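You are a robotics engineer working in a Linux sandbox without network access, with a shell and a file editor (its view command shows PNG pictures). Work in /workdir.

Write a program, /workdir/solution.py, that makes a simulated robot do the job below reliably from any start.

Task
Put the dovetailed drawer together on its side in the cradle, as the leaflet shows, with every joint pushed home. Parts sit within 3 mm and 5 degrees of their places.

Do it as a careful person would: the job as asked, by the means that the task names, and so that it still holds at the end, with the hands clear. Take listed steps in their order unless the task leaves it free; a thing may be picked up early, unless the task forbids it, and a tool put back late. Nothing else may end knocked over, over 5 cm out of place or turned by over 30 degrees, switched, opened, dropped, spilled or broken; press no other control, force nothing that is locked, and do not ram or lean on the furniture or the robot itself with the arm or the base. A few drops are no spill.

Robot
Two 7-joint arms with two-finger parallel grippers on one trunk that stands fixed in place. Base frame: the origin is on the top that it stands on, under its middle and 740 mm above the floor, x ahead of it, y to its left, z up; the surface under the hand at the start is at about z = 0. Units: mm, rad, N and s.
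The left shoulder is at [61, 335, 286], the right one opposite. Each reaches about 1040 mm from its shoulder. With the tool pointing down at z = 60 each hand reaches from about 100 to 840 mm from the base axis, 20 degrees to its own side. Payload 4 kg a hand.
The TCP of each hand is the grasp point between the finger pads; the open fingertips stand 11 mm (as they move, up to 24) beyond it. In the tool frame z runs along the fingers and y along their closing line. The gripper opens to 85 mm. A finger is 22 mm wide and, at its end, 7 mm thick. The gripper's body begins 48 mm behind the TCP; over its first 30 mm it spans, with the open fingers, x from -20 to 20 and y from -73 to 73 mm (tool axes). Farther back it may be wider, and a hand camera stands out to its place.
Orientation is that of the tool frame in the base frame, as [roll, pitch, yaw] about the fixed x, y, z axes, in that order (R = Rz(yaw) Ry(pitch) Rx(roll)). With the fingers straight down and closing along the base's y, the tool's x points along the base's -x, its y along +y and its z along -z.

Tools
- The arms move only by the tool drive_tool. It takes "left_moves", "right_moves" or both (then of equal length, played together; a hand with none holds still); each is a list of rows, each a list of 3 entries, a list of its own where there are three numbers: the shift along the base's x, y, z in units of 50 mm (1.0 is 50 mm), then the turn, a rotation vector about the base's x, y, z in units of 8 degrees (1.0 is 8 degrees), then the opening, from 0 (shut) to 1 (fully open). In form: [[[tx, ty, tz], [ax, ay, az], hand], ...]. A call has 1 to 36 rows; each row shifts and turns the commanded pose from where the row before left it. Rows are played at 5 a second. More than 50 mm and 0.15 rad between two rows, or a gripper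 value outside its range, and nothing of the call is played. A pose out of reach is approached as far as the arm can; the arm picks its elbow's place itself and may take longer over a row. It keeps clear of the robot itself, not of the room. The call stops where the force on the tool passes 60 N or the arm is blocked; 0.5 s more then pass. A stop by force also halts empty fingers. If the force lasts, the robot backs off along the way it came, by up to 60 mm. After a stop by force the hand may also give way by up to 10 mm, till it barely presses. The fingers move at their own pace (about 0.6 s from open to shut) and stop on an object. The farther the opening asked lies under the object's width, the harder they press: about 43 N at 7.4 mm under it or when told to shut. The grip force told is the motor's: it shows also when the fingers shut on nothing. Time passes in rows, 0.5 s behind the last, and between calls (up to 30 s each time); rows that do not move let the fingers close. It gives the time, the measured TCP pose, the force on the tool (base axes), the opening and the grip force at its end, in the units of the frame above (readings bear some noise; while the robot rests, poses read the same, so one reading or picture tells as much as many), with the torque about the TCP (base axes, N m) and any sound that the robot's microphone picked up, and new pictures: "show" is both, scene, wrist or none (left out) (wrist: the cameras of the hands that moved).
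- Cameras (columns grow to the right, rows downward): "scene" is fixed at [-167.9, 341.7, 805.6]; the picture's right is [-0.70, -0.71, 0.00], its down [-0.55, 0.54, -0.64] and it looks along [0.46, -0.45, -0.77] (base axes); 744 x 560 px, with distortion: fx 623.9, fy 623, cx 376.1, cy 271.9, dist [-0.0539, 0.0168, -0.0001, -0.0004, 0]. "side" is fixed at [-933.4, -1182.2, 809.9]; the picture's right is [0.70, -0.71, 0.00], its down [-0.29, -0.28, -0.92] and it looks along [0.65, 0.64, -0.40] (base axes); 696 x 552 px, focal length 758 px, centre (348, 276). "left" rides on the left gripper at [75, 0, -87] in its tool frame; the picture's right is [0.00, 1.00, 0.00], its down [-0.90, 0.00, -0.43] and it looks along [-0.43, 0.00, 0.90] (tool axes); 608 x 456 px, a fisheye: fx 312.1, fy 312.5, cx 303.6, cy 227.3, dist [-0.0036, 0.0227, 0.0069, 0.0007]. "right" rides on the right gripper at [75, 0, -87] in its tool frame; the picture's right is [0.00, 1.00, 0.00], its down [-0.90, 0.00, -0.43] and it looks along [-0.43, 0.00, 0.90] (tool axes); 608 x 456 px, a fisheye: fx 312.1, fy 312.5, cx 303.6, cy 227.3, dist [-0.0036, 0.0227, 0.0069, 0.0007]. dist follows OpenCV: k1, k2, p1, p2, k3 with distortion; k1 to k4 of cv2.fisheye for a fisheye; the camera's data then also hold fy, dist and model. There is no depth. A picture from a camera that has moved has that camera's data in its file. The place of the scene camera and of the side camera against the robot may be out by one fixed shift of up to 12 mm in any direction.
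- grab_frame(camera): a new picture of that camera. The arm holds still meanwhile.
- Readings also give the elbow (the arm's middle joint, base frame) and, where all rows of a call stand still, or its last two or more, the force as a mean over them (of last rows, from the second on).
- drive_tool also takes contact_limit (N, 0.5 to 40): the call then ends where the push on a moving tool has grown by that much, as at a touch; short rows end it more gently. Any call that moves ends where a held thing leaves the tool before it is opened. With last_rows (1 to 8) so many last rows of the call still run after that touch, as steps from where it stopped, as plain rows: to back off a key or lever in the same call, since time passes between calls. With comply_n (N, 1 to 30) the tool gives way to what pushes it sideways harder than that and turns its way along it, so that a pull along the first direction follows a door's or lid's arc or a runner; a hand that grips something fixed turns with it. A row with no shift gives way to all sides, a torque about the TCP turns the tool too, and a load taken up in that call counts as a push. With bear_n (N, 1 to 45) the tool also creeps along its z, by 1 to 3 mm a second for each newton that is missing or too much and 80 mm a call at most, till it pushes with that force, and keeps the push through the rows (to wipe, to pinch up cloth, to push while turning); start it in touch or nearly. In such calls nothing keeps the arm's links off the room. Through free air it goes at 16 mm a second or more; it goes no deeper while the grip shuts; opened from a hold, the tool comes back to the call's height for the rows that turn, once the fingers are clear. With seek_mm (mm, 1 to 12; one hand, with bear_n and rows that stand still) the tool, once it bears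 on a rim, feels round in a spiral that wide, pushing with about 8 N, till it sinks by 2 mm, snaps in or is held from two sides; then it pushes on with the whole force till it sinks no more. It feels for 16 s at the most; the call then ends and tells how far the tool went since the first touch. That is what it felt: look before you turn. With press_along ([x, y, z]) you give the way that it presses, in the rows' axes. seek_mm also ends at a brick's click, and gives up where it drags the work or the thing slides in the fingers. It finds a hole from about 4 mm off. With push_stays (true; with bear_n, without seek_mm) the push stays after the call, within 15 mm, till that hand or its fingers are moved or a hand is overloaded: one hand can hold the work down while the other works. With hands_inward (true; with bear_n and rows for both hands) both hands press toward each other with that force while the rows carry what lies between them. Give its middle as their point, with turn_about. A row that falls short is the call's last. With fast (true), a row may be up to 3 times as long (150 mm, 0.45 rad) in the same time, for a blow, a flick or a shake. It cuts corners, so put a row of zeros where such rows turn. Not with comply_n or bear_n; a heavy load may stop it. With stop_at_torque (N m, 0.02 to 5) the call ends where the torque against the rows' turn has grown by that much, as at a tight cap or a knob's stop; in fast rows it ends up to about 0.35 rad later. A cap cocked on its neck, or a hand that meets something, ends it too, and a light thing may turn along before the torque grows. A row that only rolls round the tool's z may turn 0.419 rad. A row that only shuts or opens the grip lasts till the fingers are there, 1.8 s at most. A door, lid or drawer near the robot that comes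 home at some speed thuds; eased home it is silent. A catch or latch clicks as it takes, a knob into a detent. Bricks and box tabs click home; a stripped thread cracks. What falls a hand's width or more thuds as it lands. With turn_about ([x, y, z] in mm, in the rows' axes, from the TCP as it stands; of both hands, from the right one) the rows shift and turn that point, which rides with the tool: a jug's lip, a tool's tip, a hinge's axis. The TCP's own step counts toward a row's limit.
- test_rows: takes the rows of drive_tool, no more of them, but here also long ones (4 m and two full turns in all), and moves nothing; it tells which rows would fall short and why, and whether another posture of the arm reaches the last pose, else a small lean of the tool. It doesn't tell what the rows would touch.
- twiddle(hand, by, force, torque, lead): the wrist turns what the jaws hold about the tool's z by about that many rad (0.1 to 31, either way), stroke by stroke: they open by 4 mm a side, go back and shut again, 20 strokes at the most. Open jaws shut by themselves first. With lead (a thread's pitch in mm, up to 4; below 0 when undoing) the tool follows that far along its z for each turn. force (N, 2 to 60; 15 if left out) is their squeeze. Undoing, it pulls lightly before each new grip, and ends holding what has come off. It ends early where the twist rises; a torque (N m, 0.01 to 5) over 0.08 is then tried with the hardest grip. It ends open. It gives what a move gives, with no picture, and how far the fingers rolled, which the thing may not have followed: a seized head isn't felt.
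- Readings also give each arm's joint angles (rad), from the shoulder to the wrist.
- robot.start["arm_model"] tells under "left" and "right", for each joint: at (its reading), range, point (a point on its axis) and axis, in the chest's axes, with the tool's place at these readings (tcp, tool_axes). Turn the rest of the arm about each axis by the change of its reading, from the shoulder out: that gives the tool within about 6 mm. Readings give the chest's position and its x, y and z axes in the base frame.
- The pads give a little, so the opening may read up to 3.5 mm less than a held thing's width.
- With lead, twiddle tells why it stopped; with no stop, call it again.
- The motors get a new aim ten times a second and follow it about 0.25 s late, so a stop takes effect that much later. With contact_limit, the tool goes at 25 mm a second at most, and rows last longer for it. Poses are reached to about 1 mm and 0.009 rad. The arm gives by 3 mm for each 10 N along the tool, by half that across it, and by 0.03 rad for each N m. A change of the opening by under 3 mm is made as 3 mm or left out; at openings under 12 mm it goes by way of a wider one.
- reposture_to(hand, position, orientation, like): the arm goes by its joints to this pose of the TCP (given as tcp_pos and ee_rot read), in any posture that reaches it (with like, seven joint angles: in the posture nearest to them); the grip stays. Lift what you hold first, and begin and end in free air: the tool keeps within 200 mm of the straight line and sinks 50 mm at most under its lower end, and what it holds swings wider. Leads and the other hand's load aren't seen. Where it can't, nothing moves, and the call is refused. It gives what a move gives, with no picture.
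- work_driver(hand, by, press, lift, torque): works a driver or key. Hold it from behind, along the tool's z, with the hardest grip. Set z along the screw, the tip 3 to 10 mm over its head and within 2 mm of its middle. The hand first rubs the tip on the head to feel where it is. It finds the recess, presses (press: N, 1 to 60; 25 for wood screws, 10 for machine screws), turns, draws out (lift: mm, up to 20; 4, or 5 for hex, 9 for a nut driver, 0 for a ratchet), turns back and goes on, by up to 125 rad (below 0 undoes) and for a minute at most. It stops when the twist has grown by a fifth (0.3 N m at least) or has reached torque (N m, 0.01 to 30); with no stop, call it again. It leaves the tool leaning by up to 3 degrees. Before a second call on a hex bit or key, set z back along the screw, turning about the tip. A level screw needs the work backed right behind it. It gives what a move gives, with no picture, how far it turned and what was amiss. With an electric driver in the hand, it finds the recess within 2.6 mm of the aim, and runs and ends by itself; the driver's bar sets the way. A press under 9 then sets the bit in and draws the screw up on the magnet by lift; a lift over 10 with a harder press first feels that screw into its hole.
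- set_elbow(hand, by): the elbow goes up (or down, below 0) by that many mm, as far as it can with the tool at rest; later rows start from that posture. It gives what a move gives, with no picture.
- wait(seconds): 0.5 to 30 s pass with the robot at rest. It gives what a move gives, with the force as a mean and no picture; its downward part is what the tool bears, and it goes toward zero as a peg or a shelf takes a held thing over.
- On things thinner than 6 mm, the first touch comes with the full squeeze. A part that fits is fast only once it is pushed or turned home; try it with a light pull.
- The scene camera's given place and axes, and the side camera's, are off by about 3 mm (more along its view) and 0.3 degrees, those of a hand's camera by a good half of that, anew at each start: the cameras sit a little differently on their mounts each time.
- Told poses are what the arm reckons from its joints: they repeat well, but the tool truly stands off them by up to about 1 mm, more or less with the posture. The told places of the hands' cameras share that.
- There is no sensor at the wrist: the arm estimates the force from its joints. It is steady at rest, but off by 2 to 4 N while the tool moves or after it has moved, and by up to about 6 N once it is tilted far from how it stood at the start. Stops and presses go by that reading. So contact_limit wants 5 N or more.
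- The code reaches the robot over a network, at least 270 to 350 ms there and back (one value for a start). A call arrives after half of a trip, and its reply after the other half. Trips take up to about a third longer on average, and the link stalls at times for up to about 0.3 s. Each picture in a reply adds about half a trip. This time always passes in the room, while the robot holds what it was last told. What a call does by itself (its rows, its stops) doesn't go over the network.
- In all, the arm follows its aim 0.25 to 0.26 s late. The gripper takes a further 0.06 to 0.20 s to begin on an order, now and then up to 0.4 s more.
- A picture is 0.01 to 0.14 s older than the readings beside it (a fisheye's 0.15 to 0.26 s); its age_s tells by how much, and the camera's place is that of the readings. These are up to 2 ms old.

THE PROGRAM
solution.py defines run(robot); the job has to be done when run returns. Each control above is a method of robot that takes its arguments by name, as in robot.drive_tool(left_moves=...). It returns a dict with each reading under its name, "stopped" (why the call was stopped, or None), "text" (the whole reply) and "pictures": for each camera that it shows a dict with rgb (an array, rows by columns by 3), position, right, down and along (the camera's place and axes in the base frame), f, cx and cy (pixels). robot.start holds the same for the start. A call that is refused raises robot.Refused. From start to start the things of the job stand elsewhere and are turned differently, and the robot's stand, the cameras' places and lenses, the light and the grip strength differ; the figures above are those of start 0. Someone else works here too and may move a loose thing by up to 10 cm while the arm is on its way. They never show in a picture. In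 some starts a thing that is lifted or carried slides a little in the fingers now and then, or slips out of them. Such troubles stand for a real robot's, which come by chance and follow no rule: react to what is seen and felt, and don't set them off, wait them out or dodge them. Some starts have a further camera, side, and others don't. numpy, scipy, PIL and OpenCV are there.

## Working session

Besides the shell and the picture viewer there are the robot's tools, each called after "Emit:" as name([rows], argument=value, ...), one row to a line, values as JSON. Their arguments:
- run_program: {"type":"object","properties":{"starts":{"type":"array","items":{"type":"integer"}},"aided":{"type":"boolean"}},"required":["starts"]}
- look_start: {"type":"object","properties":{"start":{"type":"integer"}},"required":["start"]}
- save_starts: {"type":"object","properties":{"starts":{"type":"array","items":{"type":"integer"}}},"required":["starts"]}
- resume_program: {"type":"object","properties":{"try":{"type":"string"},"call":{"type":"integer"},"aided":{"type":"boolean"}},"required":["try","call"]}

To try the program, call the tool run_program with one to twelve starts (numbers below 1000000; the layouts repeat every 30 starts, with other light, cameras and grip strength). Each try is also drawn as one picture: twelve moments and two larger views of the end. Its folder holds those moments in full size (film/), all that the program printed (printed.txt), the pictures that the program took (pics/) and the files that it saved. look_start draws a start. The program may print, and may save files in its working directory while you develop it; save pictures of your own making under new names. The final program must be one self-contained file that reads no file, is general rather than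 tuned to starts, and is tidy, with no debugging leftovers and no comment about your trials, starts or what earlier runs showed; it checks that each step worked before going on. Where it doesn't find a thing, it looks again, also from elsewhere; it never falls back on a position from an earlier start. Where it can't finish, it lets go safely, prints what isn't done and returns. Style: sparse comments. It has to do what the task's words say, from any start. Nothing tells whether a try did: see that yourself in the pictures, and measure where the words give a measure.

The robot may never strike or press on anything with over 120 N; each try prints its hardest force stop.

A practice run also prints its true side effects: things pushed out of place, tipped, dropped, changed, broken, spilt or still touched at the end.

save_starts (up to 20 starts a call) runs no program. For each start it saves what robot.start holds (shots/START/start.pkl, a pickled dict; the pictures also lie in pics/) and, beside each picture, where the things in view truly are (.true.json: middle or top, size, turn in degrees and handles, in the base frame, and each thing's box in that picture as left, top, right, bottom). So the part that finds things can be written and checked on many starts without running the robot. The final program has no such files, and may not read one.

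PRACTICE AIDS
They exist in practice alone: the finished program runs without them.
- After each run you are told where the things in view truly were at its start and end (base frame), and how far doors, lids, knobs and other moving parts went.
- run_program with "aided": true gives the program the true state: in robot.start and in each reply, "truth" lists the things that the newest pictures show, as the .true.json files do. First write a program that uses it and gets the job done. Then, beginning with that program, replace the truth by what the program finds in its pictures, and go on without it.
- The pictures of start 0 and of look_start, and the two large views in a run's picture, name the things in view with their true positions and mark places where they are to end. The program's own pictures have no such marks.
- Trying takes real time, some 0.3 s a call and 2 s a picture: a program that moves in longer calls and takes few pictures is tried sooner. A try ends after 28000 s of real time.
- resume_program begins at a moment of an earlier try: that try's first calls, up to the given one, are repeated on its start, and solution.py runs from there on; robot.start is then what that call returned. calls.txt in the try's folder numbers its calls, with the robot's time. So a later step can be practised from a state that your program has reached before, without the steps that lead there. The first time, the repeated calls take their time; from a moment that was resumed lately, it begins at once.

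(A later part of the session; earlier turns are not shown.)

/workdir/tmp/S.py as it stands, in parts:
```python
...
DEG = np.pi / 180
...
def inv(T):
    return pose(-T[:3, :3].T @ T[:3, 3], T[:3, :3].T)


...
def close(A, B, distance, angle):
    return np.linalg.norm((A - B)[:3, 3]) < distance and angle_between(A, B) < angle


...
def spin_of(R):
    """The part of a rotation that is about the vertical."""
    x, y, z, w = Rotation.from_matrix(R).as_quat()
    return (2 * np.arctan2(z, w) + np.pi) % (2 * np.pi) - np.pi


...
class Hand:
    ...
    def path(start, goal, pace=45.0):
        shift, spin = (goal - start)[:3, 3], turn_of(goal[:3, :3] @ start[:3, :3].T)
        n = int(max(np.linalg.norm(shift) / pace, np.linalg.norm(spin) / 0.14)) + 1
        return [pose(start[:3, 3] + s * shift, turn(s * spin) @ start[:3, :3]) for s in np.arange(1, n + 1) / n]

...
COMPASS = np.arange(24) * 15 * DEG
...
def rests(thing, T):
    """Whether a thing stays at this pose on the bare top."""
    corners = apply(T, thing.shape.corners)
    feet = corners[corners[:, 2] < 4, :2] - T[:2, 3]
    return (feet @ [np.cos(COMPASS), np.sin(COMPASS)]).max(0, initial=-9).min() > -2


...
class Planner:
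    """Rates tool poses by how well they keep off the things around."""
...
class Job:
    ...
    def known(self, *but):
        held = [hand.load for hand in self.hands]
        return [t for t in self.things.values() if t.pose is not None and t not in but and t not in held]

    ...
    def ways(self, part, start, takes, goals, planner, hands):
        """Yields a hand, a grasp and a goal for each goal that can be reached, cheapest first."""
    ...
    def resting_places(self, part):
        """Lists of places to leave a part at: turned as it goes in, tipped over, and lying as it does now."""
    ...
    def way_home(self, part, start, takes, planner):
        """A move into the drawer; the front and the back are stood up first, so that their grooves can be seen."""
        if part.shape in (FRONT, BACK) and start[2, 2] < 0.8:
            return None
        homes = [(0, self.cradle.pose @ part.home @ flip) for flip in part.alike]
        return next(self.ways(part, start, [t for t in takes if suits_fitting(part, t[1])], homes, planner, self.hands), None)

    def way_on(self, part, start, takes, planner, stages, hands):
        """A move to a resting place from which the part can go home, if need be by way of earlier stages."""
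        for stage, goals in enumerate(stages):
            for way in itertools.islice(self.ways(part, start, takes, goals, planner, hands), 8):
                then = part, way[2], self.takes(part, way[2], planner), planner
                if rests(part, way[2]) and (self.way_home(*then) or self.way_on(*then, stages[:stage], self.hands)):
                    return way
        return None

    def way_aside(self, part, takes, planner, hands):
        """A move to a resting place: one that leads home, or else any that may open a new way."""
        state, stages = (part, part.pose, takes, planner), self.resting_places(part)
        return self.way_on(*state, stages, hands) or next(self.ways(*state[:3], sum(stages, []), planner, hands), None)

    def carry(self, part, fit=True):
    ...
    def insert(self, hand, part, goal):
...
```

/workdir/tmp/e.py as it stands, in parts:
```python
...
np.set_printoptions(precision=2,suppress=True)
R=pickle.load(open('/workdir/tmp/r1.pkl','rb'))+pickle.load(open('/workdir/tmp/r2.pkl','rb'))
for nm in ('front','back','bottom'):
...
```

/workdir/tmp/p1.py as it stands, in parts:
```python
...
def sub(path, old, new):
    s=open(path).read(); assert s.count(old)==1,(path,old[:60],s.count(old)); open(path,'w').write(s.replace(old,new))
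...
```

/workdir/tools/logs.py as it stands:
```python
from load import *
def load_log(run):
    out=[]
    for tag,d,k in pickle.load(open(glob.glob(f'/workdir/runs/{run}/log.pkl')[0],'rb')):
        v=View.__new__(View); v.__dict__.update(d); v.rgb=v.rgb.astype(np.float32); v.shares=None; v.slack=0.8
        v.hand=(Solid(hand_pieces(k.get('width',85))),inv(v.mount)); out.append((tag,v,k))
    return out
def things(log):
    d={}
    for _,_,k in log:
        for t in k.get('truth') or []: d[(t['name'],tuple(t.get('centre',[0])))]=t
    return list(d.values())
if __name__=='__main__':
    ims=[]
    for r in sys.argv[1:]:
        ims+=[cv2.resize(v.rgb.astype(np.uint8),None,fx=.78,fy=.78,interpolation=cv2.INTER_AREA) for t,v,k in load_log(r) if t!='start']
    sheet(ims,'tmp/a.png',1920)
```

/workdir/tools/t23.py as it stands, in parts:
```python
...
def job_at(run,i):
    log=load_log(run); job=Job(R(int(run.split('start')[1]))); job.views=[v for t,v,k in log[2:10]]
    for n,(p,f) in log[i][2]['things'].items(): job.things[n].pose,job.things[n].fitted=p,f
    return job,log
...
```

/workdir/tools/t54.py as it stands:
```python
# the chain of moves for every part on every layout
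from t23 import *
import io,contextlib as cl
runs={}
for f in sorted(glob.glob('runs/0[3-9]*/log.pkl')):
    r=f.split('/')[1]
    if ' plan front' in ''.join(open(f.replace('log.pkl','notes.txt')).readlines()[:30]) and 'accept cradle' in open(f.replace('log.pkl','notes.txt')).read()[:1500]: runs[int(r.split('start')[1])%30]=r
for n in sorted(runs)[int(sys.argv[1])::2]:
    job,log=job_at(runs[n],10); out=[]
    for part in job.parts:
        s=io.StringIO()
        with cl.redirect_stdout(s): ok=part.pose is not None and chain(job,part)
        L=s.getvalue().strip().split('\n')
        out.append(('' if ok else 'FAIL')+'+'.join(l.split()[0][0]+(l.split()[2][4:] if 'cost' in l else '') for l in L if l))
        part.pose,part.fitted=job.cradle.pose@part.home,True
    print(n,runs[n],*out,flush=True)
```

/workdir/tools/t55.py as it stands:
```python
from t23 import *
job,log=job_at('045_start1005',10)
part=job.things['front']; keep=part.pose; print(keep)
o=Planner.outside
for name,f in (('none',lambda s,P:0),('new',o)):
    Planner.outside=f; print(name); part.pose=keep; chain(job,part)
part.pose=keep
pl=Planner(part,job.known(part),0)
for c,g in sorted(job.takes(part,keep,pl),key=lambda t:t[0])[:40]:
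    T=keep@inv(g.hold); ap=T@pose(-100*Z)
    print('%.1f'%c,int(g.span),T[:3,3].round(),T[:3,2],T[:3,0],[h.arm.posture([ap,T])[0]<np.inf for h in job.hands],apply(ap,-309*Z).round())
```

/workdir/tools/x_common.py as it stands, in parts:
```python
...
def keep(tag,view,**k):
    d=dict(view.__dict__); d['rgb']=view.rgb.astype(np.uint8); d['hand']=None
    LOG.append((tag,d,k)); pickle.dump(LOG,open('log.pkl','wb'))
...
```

```bash
cd /workdir; export OMP_NUM_THREADS=1 OPENBLAS_NUM_THREADS=1; time python tools/t55.py; ls runs/045_start1005 runs/045_start1005/film runs/044_start1005
```

```text
[[ -0.03  -0.03  -1.   178.68]
 [  0.76   0.64  -0.04 -74.37]
 [  0.65  -0.76  -0.    22.27]
 [  0.     0.     0.     1.  ]]
none
   right span50 cost6.0 [179. -74.  22.] [ 0.  0. -1.] -> [166.  56.  23.] [ 0. -0. -1.] up [ 0.6 -0.8 -0. ] 10.7s
   left span12 cost0.0 [170.  76.  35.] [-0.83  0.07 -0.56] -> [198.  69.  47.] [ 0.25  0.43 -0.87] up [1. 0. 0.] 1.8s
   right span12 cost0.0 [175.  30.  47.] [-0.25 -0.43 -0.87] -> [398. 239.  29.] [-0.75  0.43 -0.5 ] up [0. 0. 1.] 0.5s
   left span12 cost0.0 [382. 248. 109.] [ 0.  0. -1.] -> [319.  59. 120.] [-0.  0. -1.] up [-0.  0.  1.] 0.1s
new
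   right span50 cost6.0 [179. -74.  22.] [ 0.  0. -1.] -> [166.  80.  23.] [ 0.  0. -1.] up [ 0.6 -0.8 -0. ] 14.5s
   right span50 cost6.0 [166.  80.  23.] [ 0.  0. -1.] -> [166.  80.  23.] [ 0.  0. -1.] up [ 0.6 -0.8 -0. ] 6.1s
   right span50 cost6.0 [166.  80.  23.] [ 0.  0. -1.] -> [166.  80.  23.] [ 0.  0. -1.] up [ 0.6 -0.8 -0. ] 6.2s
   right span50 cost6.0 [166.  80.  23.] [ 0.  0. -1.] -> [166.  80.  23.] [ 0.  0. -1.] up [ 0.6 -0.8 -0. ] 6.1s
1.6 12 [223. -59.  34.] [ 0.03 -0.76 -0.65] [-1.   -0.04 -0.  ] [False, False] [211. 254. 298.]
1.6 12 [208. -59.  34.] [ 0.03 -0.76 -0.65] [-1.   -0.04 -0.  ] [False, False] [196. 253. 298.]
1.8 12 [208. -58.  35.] [-0.23 -0.75 -0.62] [-0.97  0.16  0.17] [False, False] [302. 247. 290.]
1.8 12 [223. -58.  35.] [-0.23 -0.75 -0.62] [-0.97  0.16  0.17] [False, np.True_] [317. 248. 290.]
1.9 12 [223. -58.  35.] [ 0.29 -0.73 -0.62] [-0.96 -0.24 -0.17] [False, False] [106. 239. 290.]
2.1 12 [148. -61.  34.] [-0.47 -0.68 -0.56] [-0.88  0.35  0.32] [np.True_, False] [341. 217. 263.]
2.1 12 [163. -61.  34.] [-0.47 -0.68 -0.56] [-0.88  0.35  0.32] [np.True_, False] [357. 218. 263.]
2.3 12 [208. -59.  34.] [ 0.03 -0.76 -0.65] [1.   0.04 0.  ] [False, False] [196. 253. 298.]
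2.3 12 [223. -59.  34.] [ 0.03 -0.76 -0.65] [1.   0.04 0.  ] [False, False] [211. 254. 298.]
2.3 12 [133. -62.  34.] [-0.47 -0.68 -0.56] [-0.88  0.35  0.32] [np.True_, False] [326. 217. 263.]
2.3 12 [223. -58.  35.] [ 0.29 -0.73 -0.62] [0.96 0.24 0.17] [False, False] [106. 239. 290.]
2.3 12 [208. -58.  35.] [ 0.29 -0.73 -0.62] [0.96 0.24 0.17] [False, False] [ 90. 239. 290.]
2.3 12 [148. -61.  35.] [-0.23 -0.75 -0.62] [ 0.97 -0.16 -0.17] [False, False] [242. 245. 290.]
2.5 12 [133. -61.  35.] [-0.23 -0.75 -0.62] [ 0.97 -0.16 -0.17] [False, False] [227. 244. 290.]
2.5 12 [148. -62.  34.] [ 0.03 -0.76 -0.65] [1.   0.04 0.  ] [False, False] [135. 251. 298.]
2.7 12 [223. -58.  34.] [ 0.53 -0.64 -0.56] [0.85 0.42 0.32] [False, False] [  8. 204. 263.]
2.7 12 [133. -62.  34.] [-0.47 -0.68 -0.56] [ 0.88 -0.35 -0.32] [np.True_, False] [326. 217. 263.]
2.8 12 [148. -61.  34.] [-0.47 -0.68 -0.56] [ 0.88 -0.35 -0.32] [np.True_, False] [341. 217. 263.]
2.9 12 [163. -61.  34.] [-0.47 -0.68 -0.56] [ 0.88 -0.35 -0.32] [np.True_, False] [357. 218. 263.]
3.1 12 [208. -59.  34.] [ 0.53 -0.64 -0.56] [0.85 0.42 0.32] [False, False] [ -7. 203. 263.]
4.7 12 [208. -58.  35.] [-0.23 -0.75 -0.62] [ 0.97 -0.16 -0.17] [False, False] [302. 247. 290.]
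6.3 50 [179. -74.  23.] [-0.26 -0.01 -0.97] [-0.97 -0.04  0.26] [np.True_, np.True_] [284. -70. 418.]
6.3 50 [179. -74.  22.] [ 0.  0. -1.] [-1.   -0.04 -0.  ] [np.True_, np.True_] [179. -74. 431.]
6.4 50 [179. -74.  23.] [ 0.26  0.01 -0.97] [-0.97 -0.04 -0.26] [False, np.True_] [ 73. -79. 418.]
6.7 50 [179. -74.  22.] [ 0.  0. -1.] [1.   0.04 0.  ] [np.True_, np.True_] [179. -74. 431.]
6.9 50 [179. -74.  23.] [-0.26 -0.01 -0.97] [ 0.97  0.04 -0.26] [np.True_, np.True_] [284. -70. 418.]
6.9 50 [179. -74.  23.] [ 0.26  0.01 -0.97] [0.97 0.04 0.26] [False, np.True_] [ 73. -79. 418.]
runs/044_start1005:
calls.txt
film
film.png
pics
printed.txt
solution.py

runs/045_start1005:
calls.txt
film
film.png
log.pkl
notes.txt
pics
printed.txt
solution.py

runs/045_start1005/film:
00_0s.png
01_74s.png
02_156s.png
03_233s.png
04_310s.png
05_392s.png
06_500s.png
07_619s.png
08_776s.png
09_1079s.png
10_1341s.png
11_1588s.png
real	0m47.005s
user	0m46.616s
sys	0m0.341s
```

View /workdir/runs/045_start1005/film/00_0s.png

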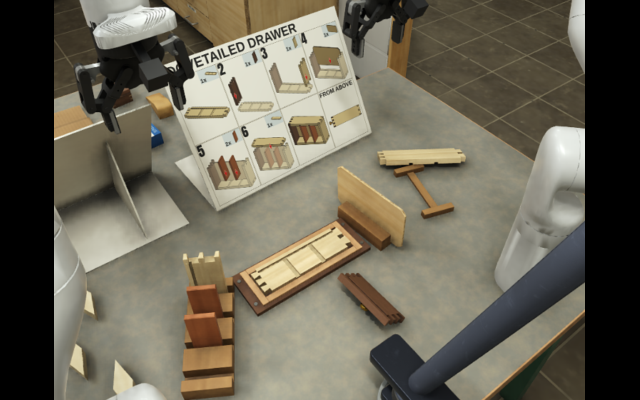

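```bash
cd /workdir; cat src/b_parts.py; cat runs/044_start1005/printed.txt; tail -3 runs/044_start1005/calls.txt
```

```text
# ---------------------------------------------------------------- the parts
# Every part's frame is at its middle, with the axes that it has in the finished
# drawer: x toward the bottom panel, y toward the front, z up.

HALF_WIDTH, HALF_LENGTH, BOARD = 28.0, 95.0, 12.0
SHOULDER = HALF_LENGTH - BOARD
INNER_HEIGHT = 96.0
PIN_LENGTH = 11.5
GROOVE, GROOVE_DEPTH = (16.7, 21.3), 4.3
HOUSING, HOUSING_WIDTH = 27.7, 8.6
PLAY, TAPER = 0.3, 2.0
SLOT_FLOOR = 8.0
FRONT_PINS = [(-28, -21.9), (-12.0, -5.2), (5.2, 12.0), (21.9, 28)]
BACK_PINS = [(-28, -20.5), (-4.5, 4.5), (20.5, 28)]


def side_pieces():
    low, floor, top = -BOARD / 2, BOARD / 2 - GROOVE_DEPTH, BOARD / 2
    end = SHOULDER - PLAY
    pieces = [box((-HALF_WIDTH, HALF_WIDTH), (-end, end), (low, floor)),
              box((GROOVE[1], HALF_WIDTH), (-end, end), (floor, top))]
    near, far = HOUSING - HOUSING_WIDTH / 2, HOUSING + HOUSING_WIDTH / 2
    for y in ((-end, -far), (-near, near), (far, end)):
        pieces.append(box((-HALF_WIDTH, GROOVE[0]), y, (floor, top)))
    for sign, pins in ((1, FRONT_PINS), (-1, BACK_PINS)):
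        pieces.append(box(GROOVE, (sign * (end - 0.8), sign * end), (floor, top)))
        for (_, a), (b, _) in zip(pins, pins[1:]):
            a, b = a + PLAY, b - PLAY
            pieces.append(prism([(a, sign * end), (b, sign * end), (b + TAPER, sign * HALF_LENGTH),
                                 (a - TAPER, sign * HALF_LENGTH)], (low, top)))
    return pieces


def end_pieces(pins, sign):
    """The front (sign 1) or the back (sign -1)."""
    outer, inner = sign * BOARD / 2, -sign * BOARD / 2
    floor, h = inner + sign * GROOVE_DEPTH, INNER_HEIGHT / 2
    pieces = [box((-HALF_WIDTH, GROOVE[0]), (inner, outer), (-h, h)),
              box(GROOVE, (floor, outer), (-h, h)),
              box((GROOVE[1], HALF_WIDTH), (inner, outer), (-h, h))]
    for a, b in pins:
        narrow = (a + TAPER * (a > -HALF_WIDTH), b - TAPER * (b < HALF_WIDTH))
        outline = [(a, inner), (b, inner), (narrow[1], outer), (narrow[0], outer)]
        pieces += [prism(outline, (up * h, up * (h + PIN_LENGTH - 0.15))) for up in (1, -1)]
    return pieces


def knob_pieces():
    def rings(*profile):
        return np.array([(r * np.cos(a), y, r * np.sin(a)) for y, r in profile for a in np.arange(8) * np.pi / 4])
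    return [rings((6, 3.5), (15, 3.5)), rings((14, 4), (18, 9.5), (22, 9.5), (25, 4))]


def cradle_pieces():
    z = -15.0
    return [box((-47, 47), (-124, 124), (z, z + 9)),
            box((-40.5, -28.4), (-95.4, 95.4), (z + 9, z + 17)), box((28.4, 40.5), (-95.4, 95.4), (z + 9, z + 17)),
            box((-40.5, 40.5), (-107.5, -95.4), (z + 9, z + 17)), box((-40.5, 40.5), (95.4, 107.5), (z + 9, z + 17))]


def block_pieces(width, *cuts):
    cuts, across = [-x for x in cuts[::-1]] + list(cuts), (-width / 2, width / 2)
    return [box(cuts[::len(cuts) - 1], across, (-15, -7))] + [box(x, across, (-7, 15)) for x in zip(cuts[::2], cuts[1::2])]


SIDE = Shape(side_pieces())
UPPER = Shape([p * (1, 1, -1) for p in side_pieces()])
CRADLE = Shape(side_pieces() + cradle_pieces())
FRONT = Shape(end_pieces(FRONT_PINS, 1), round_pieces=knob_pieces())
BACK = Shape(end_pieces(BACK_PINS, -1))
DIVIDER = Shape([box((-22, 22), (-4, 4), (-51.7, 51.7))])
PANEL = Shape([np.vstack([box((-2, 2), (-86.5, 86.5), (-44, 44)), box((-2, 2), (-78.5, 78.5), (-52, 52))])])
BLOCK = Shape(block_pieces(75, 19.5, 30.5, 67.5, 82.5, 100), step=3)
PANEL_BLOCK = Shape(block_pieces(120, 3.3, 27.5), step=3)
REST = Shape([box((-58, 58), (-7, 7), (-7, 0))] + [box(x, (-34, 34), (-7, 7)) for x in ((-72, -58), (58, 72))], step=3)


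# ---------------------------------------------------------------- the hand, in its tool frame

def finger_advance(width):
    """How much farther out the fingers stand at this opening than when wide open."""
    return np.sqrt(57.0 ** 2 - (width / 2 - 7.2) ** 2) - 44.7


def pad_pieces(width):
    outline = [(x * a, z + finger_advance(width)) for x, z in ((11, -27), (11, 7), (7, 11)) for a in (1, -1)]
    return [np.array([(x, side * (width / 2 + y), z) for x, z in outline for y in across])
            for side in (1, -1) for across in [(0.0, 6.5)]]


def hand_pieces(width):
    w, a = width / 2, finger_advance(width)
    pieces = pad_pieces(width)
    for side in (1, -1):
        link = [(14, w - 1, a - 27), (14, w + 14, a - 26), (14, w + 31, a - 33), (14, max(w + 33, 66), -62),
                (20, w - 4, a - 46), (20, 4, -80), (20, 60, -100), (20, w + 12, a - 44)]
        pieces += [box((-8, 8), (side * (w + 5), side * (w + 12)), (a - 27, a)),
                   np.array([(s * x, side * y, z) for x, y, z in link for s in (1, -1)])]
    ring = [(np.cos(t), np.sin(t)) for t in np.arange(12) * np.pi / 6]
    pieces.append(np.vstack([box((-16, 16), (-19, 19), (-49, -50)), box((-30, 30), (-30, 30), (-66, -67)),
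                             prism(np.multiply(ring, 39), (-100, -140))]))
    return pieces


WRIST_PIECES = [prism([(47 * np.cos(t), 47 * np.sin(t)) for t in np.arange(12) * np.pi / 6], (-140, -330)),
                box((30, 97), (-20, 20), (-127, -76)), box((30, 88), (-47, 47), (-180, -138)),
                box((-62, -30), (-15, 15), (-118, -73))]
Setback: the front slipped out of the fingers.
The front isn't home.
Setback: the front isn't where it was seen.
Setback: the upper side slipped out of the fingers.
The drawer is together.
458 1627.3 s drive_tool
459 1642.2 s reposture_to
460 1643.7 s drive_tool
```

```bash
cd /workdir; export OMP_NUM_THREADS=1 OPENBLAS_NUM_THREADS=1; cat > tools/t56.py <<'E'
from t23 import *
job,log=job_at('045_start1005',10)
part=job.things['front']; keep=part.pose
pl=Planner(part,job.known(part),0)
takes=job.takes(part,keep,pl); stages=job.resting_places(part)
print([len(s) for s in stages], COMPASS)
for way in job.ways(part,keep,takes,stages[2],pl,job.hands):
    t0=time.time(); then=part,way[2],job.takes(part,way[2],pl),pl
    on=job.way_on(*then,stages[:2],job.hands)
    print(way[0].name,int(way[1].span),way[2][:3,3].round(),'yaw %.0f'%(spin_of(way[2][:3,:3]@keep[:3,:3].T)/DEG),len(then[2]),rests(part,way[2]),on and (on[0].name,on[2][2,:3].round(1),(way[2]@inv(on[1].hold))[:3,2].round(2)),'%.1f'%(time.time()-t0),flush=True)
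E
python tools/t56.py; for k in 45 75 105 135 165 195 225 255; do for d in runs/*_start$k; do [ -f $d/notes.txt ] && echo $d && grep "plan front\|SETBACK" $d/notes.txt | cut -c1-170; done; done
```

```text
[48, 144, 48] [0.   0.26 0.52 0.79 1.05 1.31 1.57 1.83 2.09 2.36 2.62 2.88 3.14 3.4  3.67 3.93 4.19 4.45 4.71 4.97 5.24 5.5  5.76 6.02]
right 50 [166.  80.  23.] yaw 0 7 True None 0.2
right 50 [166.  56.  23.] yaw -30 9 True None 0.5
right 50 [166.   8.  23.] yaw 0 10 True None 1.0
right 50 [166.  56.  23.] yaw -60 6 True None 0.1
left 50 [166.  56.  23.] yaw 60 10 True None 0.5
left 50 [166.   8.  23.] yaw 30 10 True None 0.8
left 50 [166.  80.  23.] yaw 30 14 True None 1.2
right 50 [190.  56.  23.] yaw -90 6 True None 0.1
left 50 [190.  56.  23.] yaw 90 13 True None 0.6
right 50 [166. 128.  23.] yaw -30 6 True None 0.1
right 50 [166.  56.  23.] yaw 120 8 True None 0.3
right 50 [166.  56.  23.] yaw 150 18 True None 1.7
right 50 [166.  56.  23.] yaw -120 36 True ('right', array([1., 0., 0.]), array([-0.68,  0.36, -0.65])) 3.3
right 50 [166.  80.  23.] yaw -180 32 True ('right', array([0., 0., 1.]), array([-0.53,  0.64, -0.56])) 0.5
right 50 [142. 128.  23.] yaw -60 6 True None 0.1
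right 50 [166.  80.  23.] yaw -150 38 True ('left', array([0., 0., 1.]), array([-0.78,  0.29, -0.56])) 0.4
right 50 [166.   8.  23.] yaw -150 38 True ('right', array([0., 0., 1.]), array([-0.78,  0.29, -0.56])) 0.3
left 50 [166.   8.  23.] yaw -180 35 True ('right', array([0., 0., 1.]), array([-0.53,  0.64, -0.56])) 0.5
right 50 [166. 128.  23.] yaw 150 17 True ('left', array([1., 0., 0.]), array([ 0.11,  0.77, -0.62])) 2.4
left 50 [ 142. -208.   23.] yaw 60 16 True None 1.4
right 50 [ 214. -448.   23.] yaw 0 28 True ('right', array([1., 0., 0.]), array([-0.23, -0.75, -0.62])) 3.1
right 50 [142. 128.  23.] yaw 120 14 True None 0.7
left 50 [ 166. -232.   23.] yaw -60 11 True ('right', array([0., 0., 1.]), array([-0.29, -0.78, -0.56])) 0.3
right 50 [430. -16.  23.] yaw -90 6 True None 0.1
left 50 [ 166. -232.   23.] yaw 120 8 True None 0.2
left 50 [430. -16.  23.] yaw 90 6 True None 0.1
left 50 [ 166. -208.   23.] yaw 90 15 True None 1.3
left 50 [ 142. -208.   23.] yaw -120 10 True ('right', array([1., 0., 0.]), array([-0.68,  0.36, -0.65])) 2.1
left 50 [ 166. -208.   23.] yaw -90 7 True ('right', array([0., 0., 1.]), array([-0.64, -0.53, -0.56])) 0.2
runs/026_start105
#19 v9 plan front hand=right span=50.65 direct=False start=[178.22 -76.68 21.87 | -0 4 39] end=[166.00 56.00 24.36 | 2 4 -1008]
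#29 v11 SETBACK the fingers missed the front 
#51 v22 plan front hand=right span=50.75 direct=False start=[178.75 -74.76 21.86 | -0 5 29] end=[166.00 56.00 23.57 | 3 5 -1018]
#58 v24 SETBACK the fingers missed the front 
#80 v35 plan front hand=right span=50.88 direct=False start=[178.57 -73.53 21.82 | -0 2 29] end=[166.00 56.00 23.88 | 1 2 -1018]
#87 v37 SETBACK the fingers missed the front 
#109 v48 plan front hand=right span=12.00 direct=False start=[208.50 -56.82 33.58 | -876 1 19] end=[205.12 29.82 46.29 | 0 0 -1047]
#124 v51 plan front hand=right span=12.00 direct=False start=[197.56 42.91 46.67 | -274 -474 -1022] end=[173.83 113.33 44.23 | -1333 357 2309]
#141 v54 plan front hand=left span=12.00 direct=True start=[190.00 104.00 108.99 | 0 0 2618] end=[318.65 58.36 118.05 | -0 1 -1]
#144 v54 SETBACK the right hand was stopped on its way: out of reach 
#144 v54 plan front hand=left span=12.00 direct=True start=[190.00 104.00 108.99 | 0 0 2618] end=[318.65 58.36 118.05 | -0 1 -1]
runs/034_start165
#19 v9 plan front hand=right span=12.00 direct=False start=[162.07 -60.88 34.37 | -858 474 -191] end=[182.44 69.09 46.67 | 274 474 -1022]
#27 v9 SETBACK the front is out of reach 
#49 v20 plan front hand=right span=12.00 direct=False start=[162.71 -61.10 34.41 | 679 1229 2606] end=[182.44 69.09 46.67 | 546 -315 2038]
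#54 v20 SETBACK the front is out of reach 
#75 v31 plan front hand=right span=50.63 direct=False start=[178.62 -74.33 22.07 | -0 3 41] end=[166.00 56.00 22.73 | 2 3 -1006]
#97 v37 plan front hand=left span=12.00 direct=False start=[169.46 79.17 34.15 | 961 602 1734] end=[197.56 69.09 46.67 | 274 -474 1022]
#116 v43 plan front hand=left span=12.00 direct=False start=[206.03 82.35 46.66 | 278 -473 1023] end=[175.33 -167.83 29.12 | -546 946 946]
#119 v45 SETBACK the front isn't where it was seen 
#142 v56 plan front hand=right span=50.68 direct=False start=[138.52 96.06 22.28 | -2 -1 -2038] end=[190.00 -64.00 22.76 | 1 -1 1627]
#163 v62 plan front hand=left span=12.00 direct=False start=[203.12 -33.49 34.33 | 668 707 1517] end=[214.00 38.23 46.29 | -0 0 1571]
#185 v68 plan front hand=left span=12.00 direct=False start=[214.38 23.21 46.92 | 411 -409 1531] end=[182.17 -150.67 44.23 | -274 1022 474]
#207 v74 plan front hand=right span=12.00 direct=True start=[165.58 -159.83 109.86 | -348 -92 -2601] end=[319.12 59.31 120.09 | 3 -261 1]
runs/037_start195
#19 v9 plan front hand=right span=50.55 direct=False start=[180.66 -74.73 21.88 | 0 -3 42] end=[166.00 56.00 22.86 | -2 -3 -1005]
#29 v11 SETBACK the front slipped out of the fingers 
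#51 v22 plan front hand=left span=56.00 direct=False start=[193.55 -127.01 21.11 | -5 -6 290] end=[166.01 8.00 21.97 | -0 0 1047]
#72 v28 plan front hand=left span=56.00 direct=False start=[166.44 7.00 20.44 | -406 713 986] end=[202.25 72.93 59.35 | 1012 -271 2443]
#74 v29 SETBACK the front isn't where it was seen 
#100 v40 plan front hand=left span=56.00 direct=False start=[190.35 90.93 22.36 | 266 -485 1014] end=[173.89 -122.34 29.12 | -546 946 946]
#115 v42 SETBACK the place for the front is out of reach 
#156 v45 plan front hand=right span=56.00 direct=False start=[175.28 -245.42 19.04 | 540 931 -940] end=[417.12 8.00 74.47 | -0 -524 -0]
#183 v51 plan front hand=left span=12.00 direct=True start=[428.75 7.17 108.67 | -3 1 1564] end=[321.13 59.70 119.57 | -5 -4 -1]
#216 v59 plan front hand=right span=12.00 direct=False start=[320.36 59.98 116.02 | 1202 -1 -2902] end=[189.88 -273.37 28.00 | 815 -471 1968]
#241 v64 plan front hand=left span=12.00 direct=False start=[182.28 -258.67 46.62 | -276 -473 -1021] end=[175.33 -143.83 29.12 | -546 946 946]
#250 v66 SETBACK the place for the front is out of reach 
#251 v66 SETBACK the place for the front is out of reach 
#251 v66 SETBACK the place for the front is out of reach 
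#251 v66 SETBACK the place for the front is out of reach 
#251 v66 SETBACK the place for the front is out of reach 
#251 v66 SETBACK the place for the front is out of reach 
#251 v66 SETBACK the place for the front is out of reach 
runs/038_start195
#19 v9 plan front hand=right span=50.57 direct=False start=[180.69 -74.82 21.90 | 0 -1 42] end=[166.00 56.00 22.68 | -1 -1 -1006]
#44 v15 plan front hand=left span=12.00 direct=False start=[171.38 77.41 33.93 | 966 590 1717] end=[197.56 69.09 46.67 | 274 -474 1022]
#63 v21 plan front hand=right span=12.00 direct=False start=[174.86 29.25 46.60 | -543 -318 -2039] end=[166.00 -189.33 29.12 | -815 815 1412]
#86 v27 plan front hand=left span=12.00 direct=True start=[166.34 -208.87 109.85 | -211 206 1562] end=[320.80 58.87 121.03 | -1 258 -0]
```

```bash
cd /workdir; export OMP_NUM_THREADS=1 OPENBLAS_NUM_THREADS=1; cat tmp/p1.py | head -30; cat > tmp/p3.py <<'E'
import sys; sys.path.insert(0,'/workdir/tmp')
from p1 import *
sub('g_job','''        for stage, goals in enumerate(stages):
            for way in itertools.islice(self.ways(part, start, takes, goals, planner, hands), 8):
                then = part, way[2], self.takes(part, way[2], planner), planner
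                if rests(part, way[2]) and (self.way_home(*then) or self.way_on(*then, stages[:stage], self.hands)):
''','''        routes = [(stages[k], stages[:n]) for k, n in ((0, 0), (1, 1), (2, 1), (2, 2)) if k < len(stages)]
        for goals, earlier in routes:
            for way in itertools.islice(self.ways(part, start, takes, goals, planner, hands), 8 * len(stages)):
                then = part, way[2], self.takes(part, way[2], planner), planner
                if rests(part, way[2]) and (self.way_home(*then) or self.way_on(*then, earlier, self.hands)):
''')
sub('g_job','''        return self.way_on(*state, stages, hands) or next(self.ways(*state[:3], sum(stages, []), planner, hands), None)
''','''        elsewhere = [(cost, goal) for cost, goal in sum(stages, []) if not close(goal, part.pose, 80, 0.7)]
        return self.way_on(*state, stages, hands) or next(self.ways(*state[:3], elsewhere, planner, hands), None)
''')
E
grep -n "def sub" -A6 tmp/p1.py
```

```text
import re
def sub(path, old, new):
    s=open(path).read(); assert s.count(old)==1,(path,old[:60],s.count(old)); open(path,'w').write(s.replace(old,new))
def between(path,a,b,new):
    s=open(path).read(); i=s.index(a); j=s.index(b,i); open(path,'w').write(s[:i]+new+s[j:])
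2:def sub(path, old, new):
3-    s=open(path).read(); assert s.count(old)==1,(path,old[:60],s.count(old)); open(path,'w').write(s.replace(old,new))
4-def between(path,a,b,new):
5-    s=open(path).read(); i=s.index(a); j=s.index(b,i); open(path,'w').write(s[:i]+new+s[j:])
```

```bash
cd /workdir; export OMP_NUM_THREADS=1 OPENBLAS_NUM_THREADS=1; sed -i "s#sub('g_job'#sub('src/g_job.py'#" tmp/p3.py; python tmp/p3.py; (python tools/t54.py 0 > tmp/c0.txt 2>&1 &); sleep 5; time python tools/t54.py 1 > tmp/c1.txt 2>&1; sleep 20; cat tmp/c0.txt tmp/c1.txt | sort -n
```

```text
0 040_start210 l0.0 l0.0 r0.0 l0.0 l0.0 r5.1
1 041_start211 l0.0 l0.0 l0.0 l0.0 l0.0 l4.1
2 043_start242 r0.0 l0.0 r0.0 l0.0 l0.0 r4.6
3 041_start213 r0.0 r0.0 r0.0 l0.0 l0.0 r3.0
4 041_start214 r0.0 l0.0 r0.0 l0.0 l0.0 r4.2
5 043_start245 r0.0 l0.0 r0.0 l0.0 r0.0 r3.0
6 041_start216 l0.0 l0.0 r0.0 l0.0 l0.0 r4.6
7 041_start217 l0.0 l0.0 r0.0 l0.0 l0.0 r4.1
8 043_start248 l0.0 l0.0 r0.0 l0.0 l0.0 r4.6
9 041_start219 l0.0 l0.0 r0.0 l0.0 l0.0 r4.1
10 041_start220 r0.0 l0.0 r0.0 l0.0 l0.0 r4.2
11 043_start251 r0.0 l0.0 r0.0 l0.0 l0.0 r3.0
12 041_start222 l0.0 l0.0 r0.0 l0.0 l0.0 r4.6
13 045_start1003 l0.0+l0.0+r0.0 l0.0 r0.0 l0.0 r0.0 r3.6
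14 037_start194 r0.0 r0.0 r0.0 r0.0 r0.0 r4.6
15 045_start1005 r6.0+r0.0+l0.0 l0.0 r0.0 l0.0 l0.0 r4.1
16 045_start1006 r0.0 l0.0 r0.0 l0.0 l0.0 r3.0
17 038_start197 l0.0 l0.0 l0.0 l0.0 l0.0 r4.6
18 038_start198 r0.0 l0.0 r0.0 l0.0 l0.0 r3.0
19 045_start1009 l0.0 l0.0 r0.0 l0.0 l0.0 r4.1
20 046_start260 l0.0 l0.0 r0.0 r0.0 l0.0 l4.2
21 046_start261 l0.0 l0.0 r0.0 l0.0 l0.0 r4.2
22 046_start262 r0.0 l0.0 r0.0 l0.0 l0.0 r5.1
23 046_start263 l0.0 l0.0 r0.0 l0.0 l0.0 r3.0
24 046_start264 l0.0+r0.0+l0.0 l0.0 r0.0 l0.0 l0.0 r3.6
25 046_start265 l0.0 l0.0 r0.0 l0.0 l0.0 r4.1
26 046_start266 l0.0 l0.0 r0.0 l0.0 l0.0 r4.1
27 046_start267 l0.0 l0.0 r0.0 l0.0 l0.0 r4.6
28 040_start208 r0.0 l0.0 r0.0 l0.0 l0.0 r4.6
29 043_start239 l0.0 l0.0 r0.0 l0.0 l0.0 r3.0
real	0m30.117s
user	0m28.421s
sys	0m1.382s
```

```bash
cd /workdir; mkdir -p tmp/bak7; cp src/*.py tmp/bak7/; bash tools/b.sh; wc -l solution.py; cat tools/b.sh tools/n.sh
```

```text
1747 solution.py
cd /workdir; cat src/*.py tools/x_debug.py > solution.py; python -m pyflakes solution.py 2>/dev/null; python -c "import ast;ast.parse(open('/workdir/solution.py').read())"
# n.sh RUN FROM COUNT : the main lines of a run's notes
grep -E "plan|SETB|FORCED|STOP|REFUS|down|grip|met |via|review|accept (${4:-zzz})" runs/$1/notes.txt | sed 's/it found no way there; nothing moved//; s/\.[0-9][0-9]\([] ]\)/\1/g' | cut -c1-150 | tail -n +$2 | head -$3
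```

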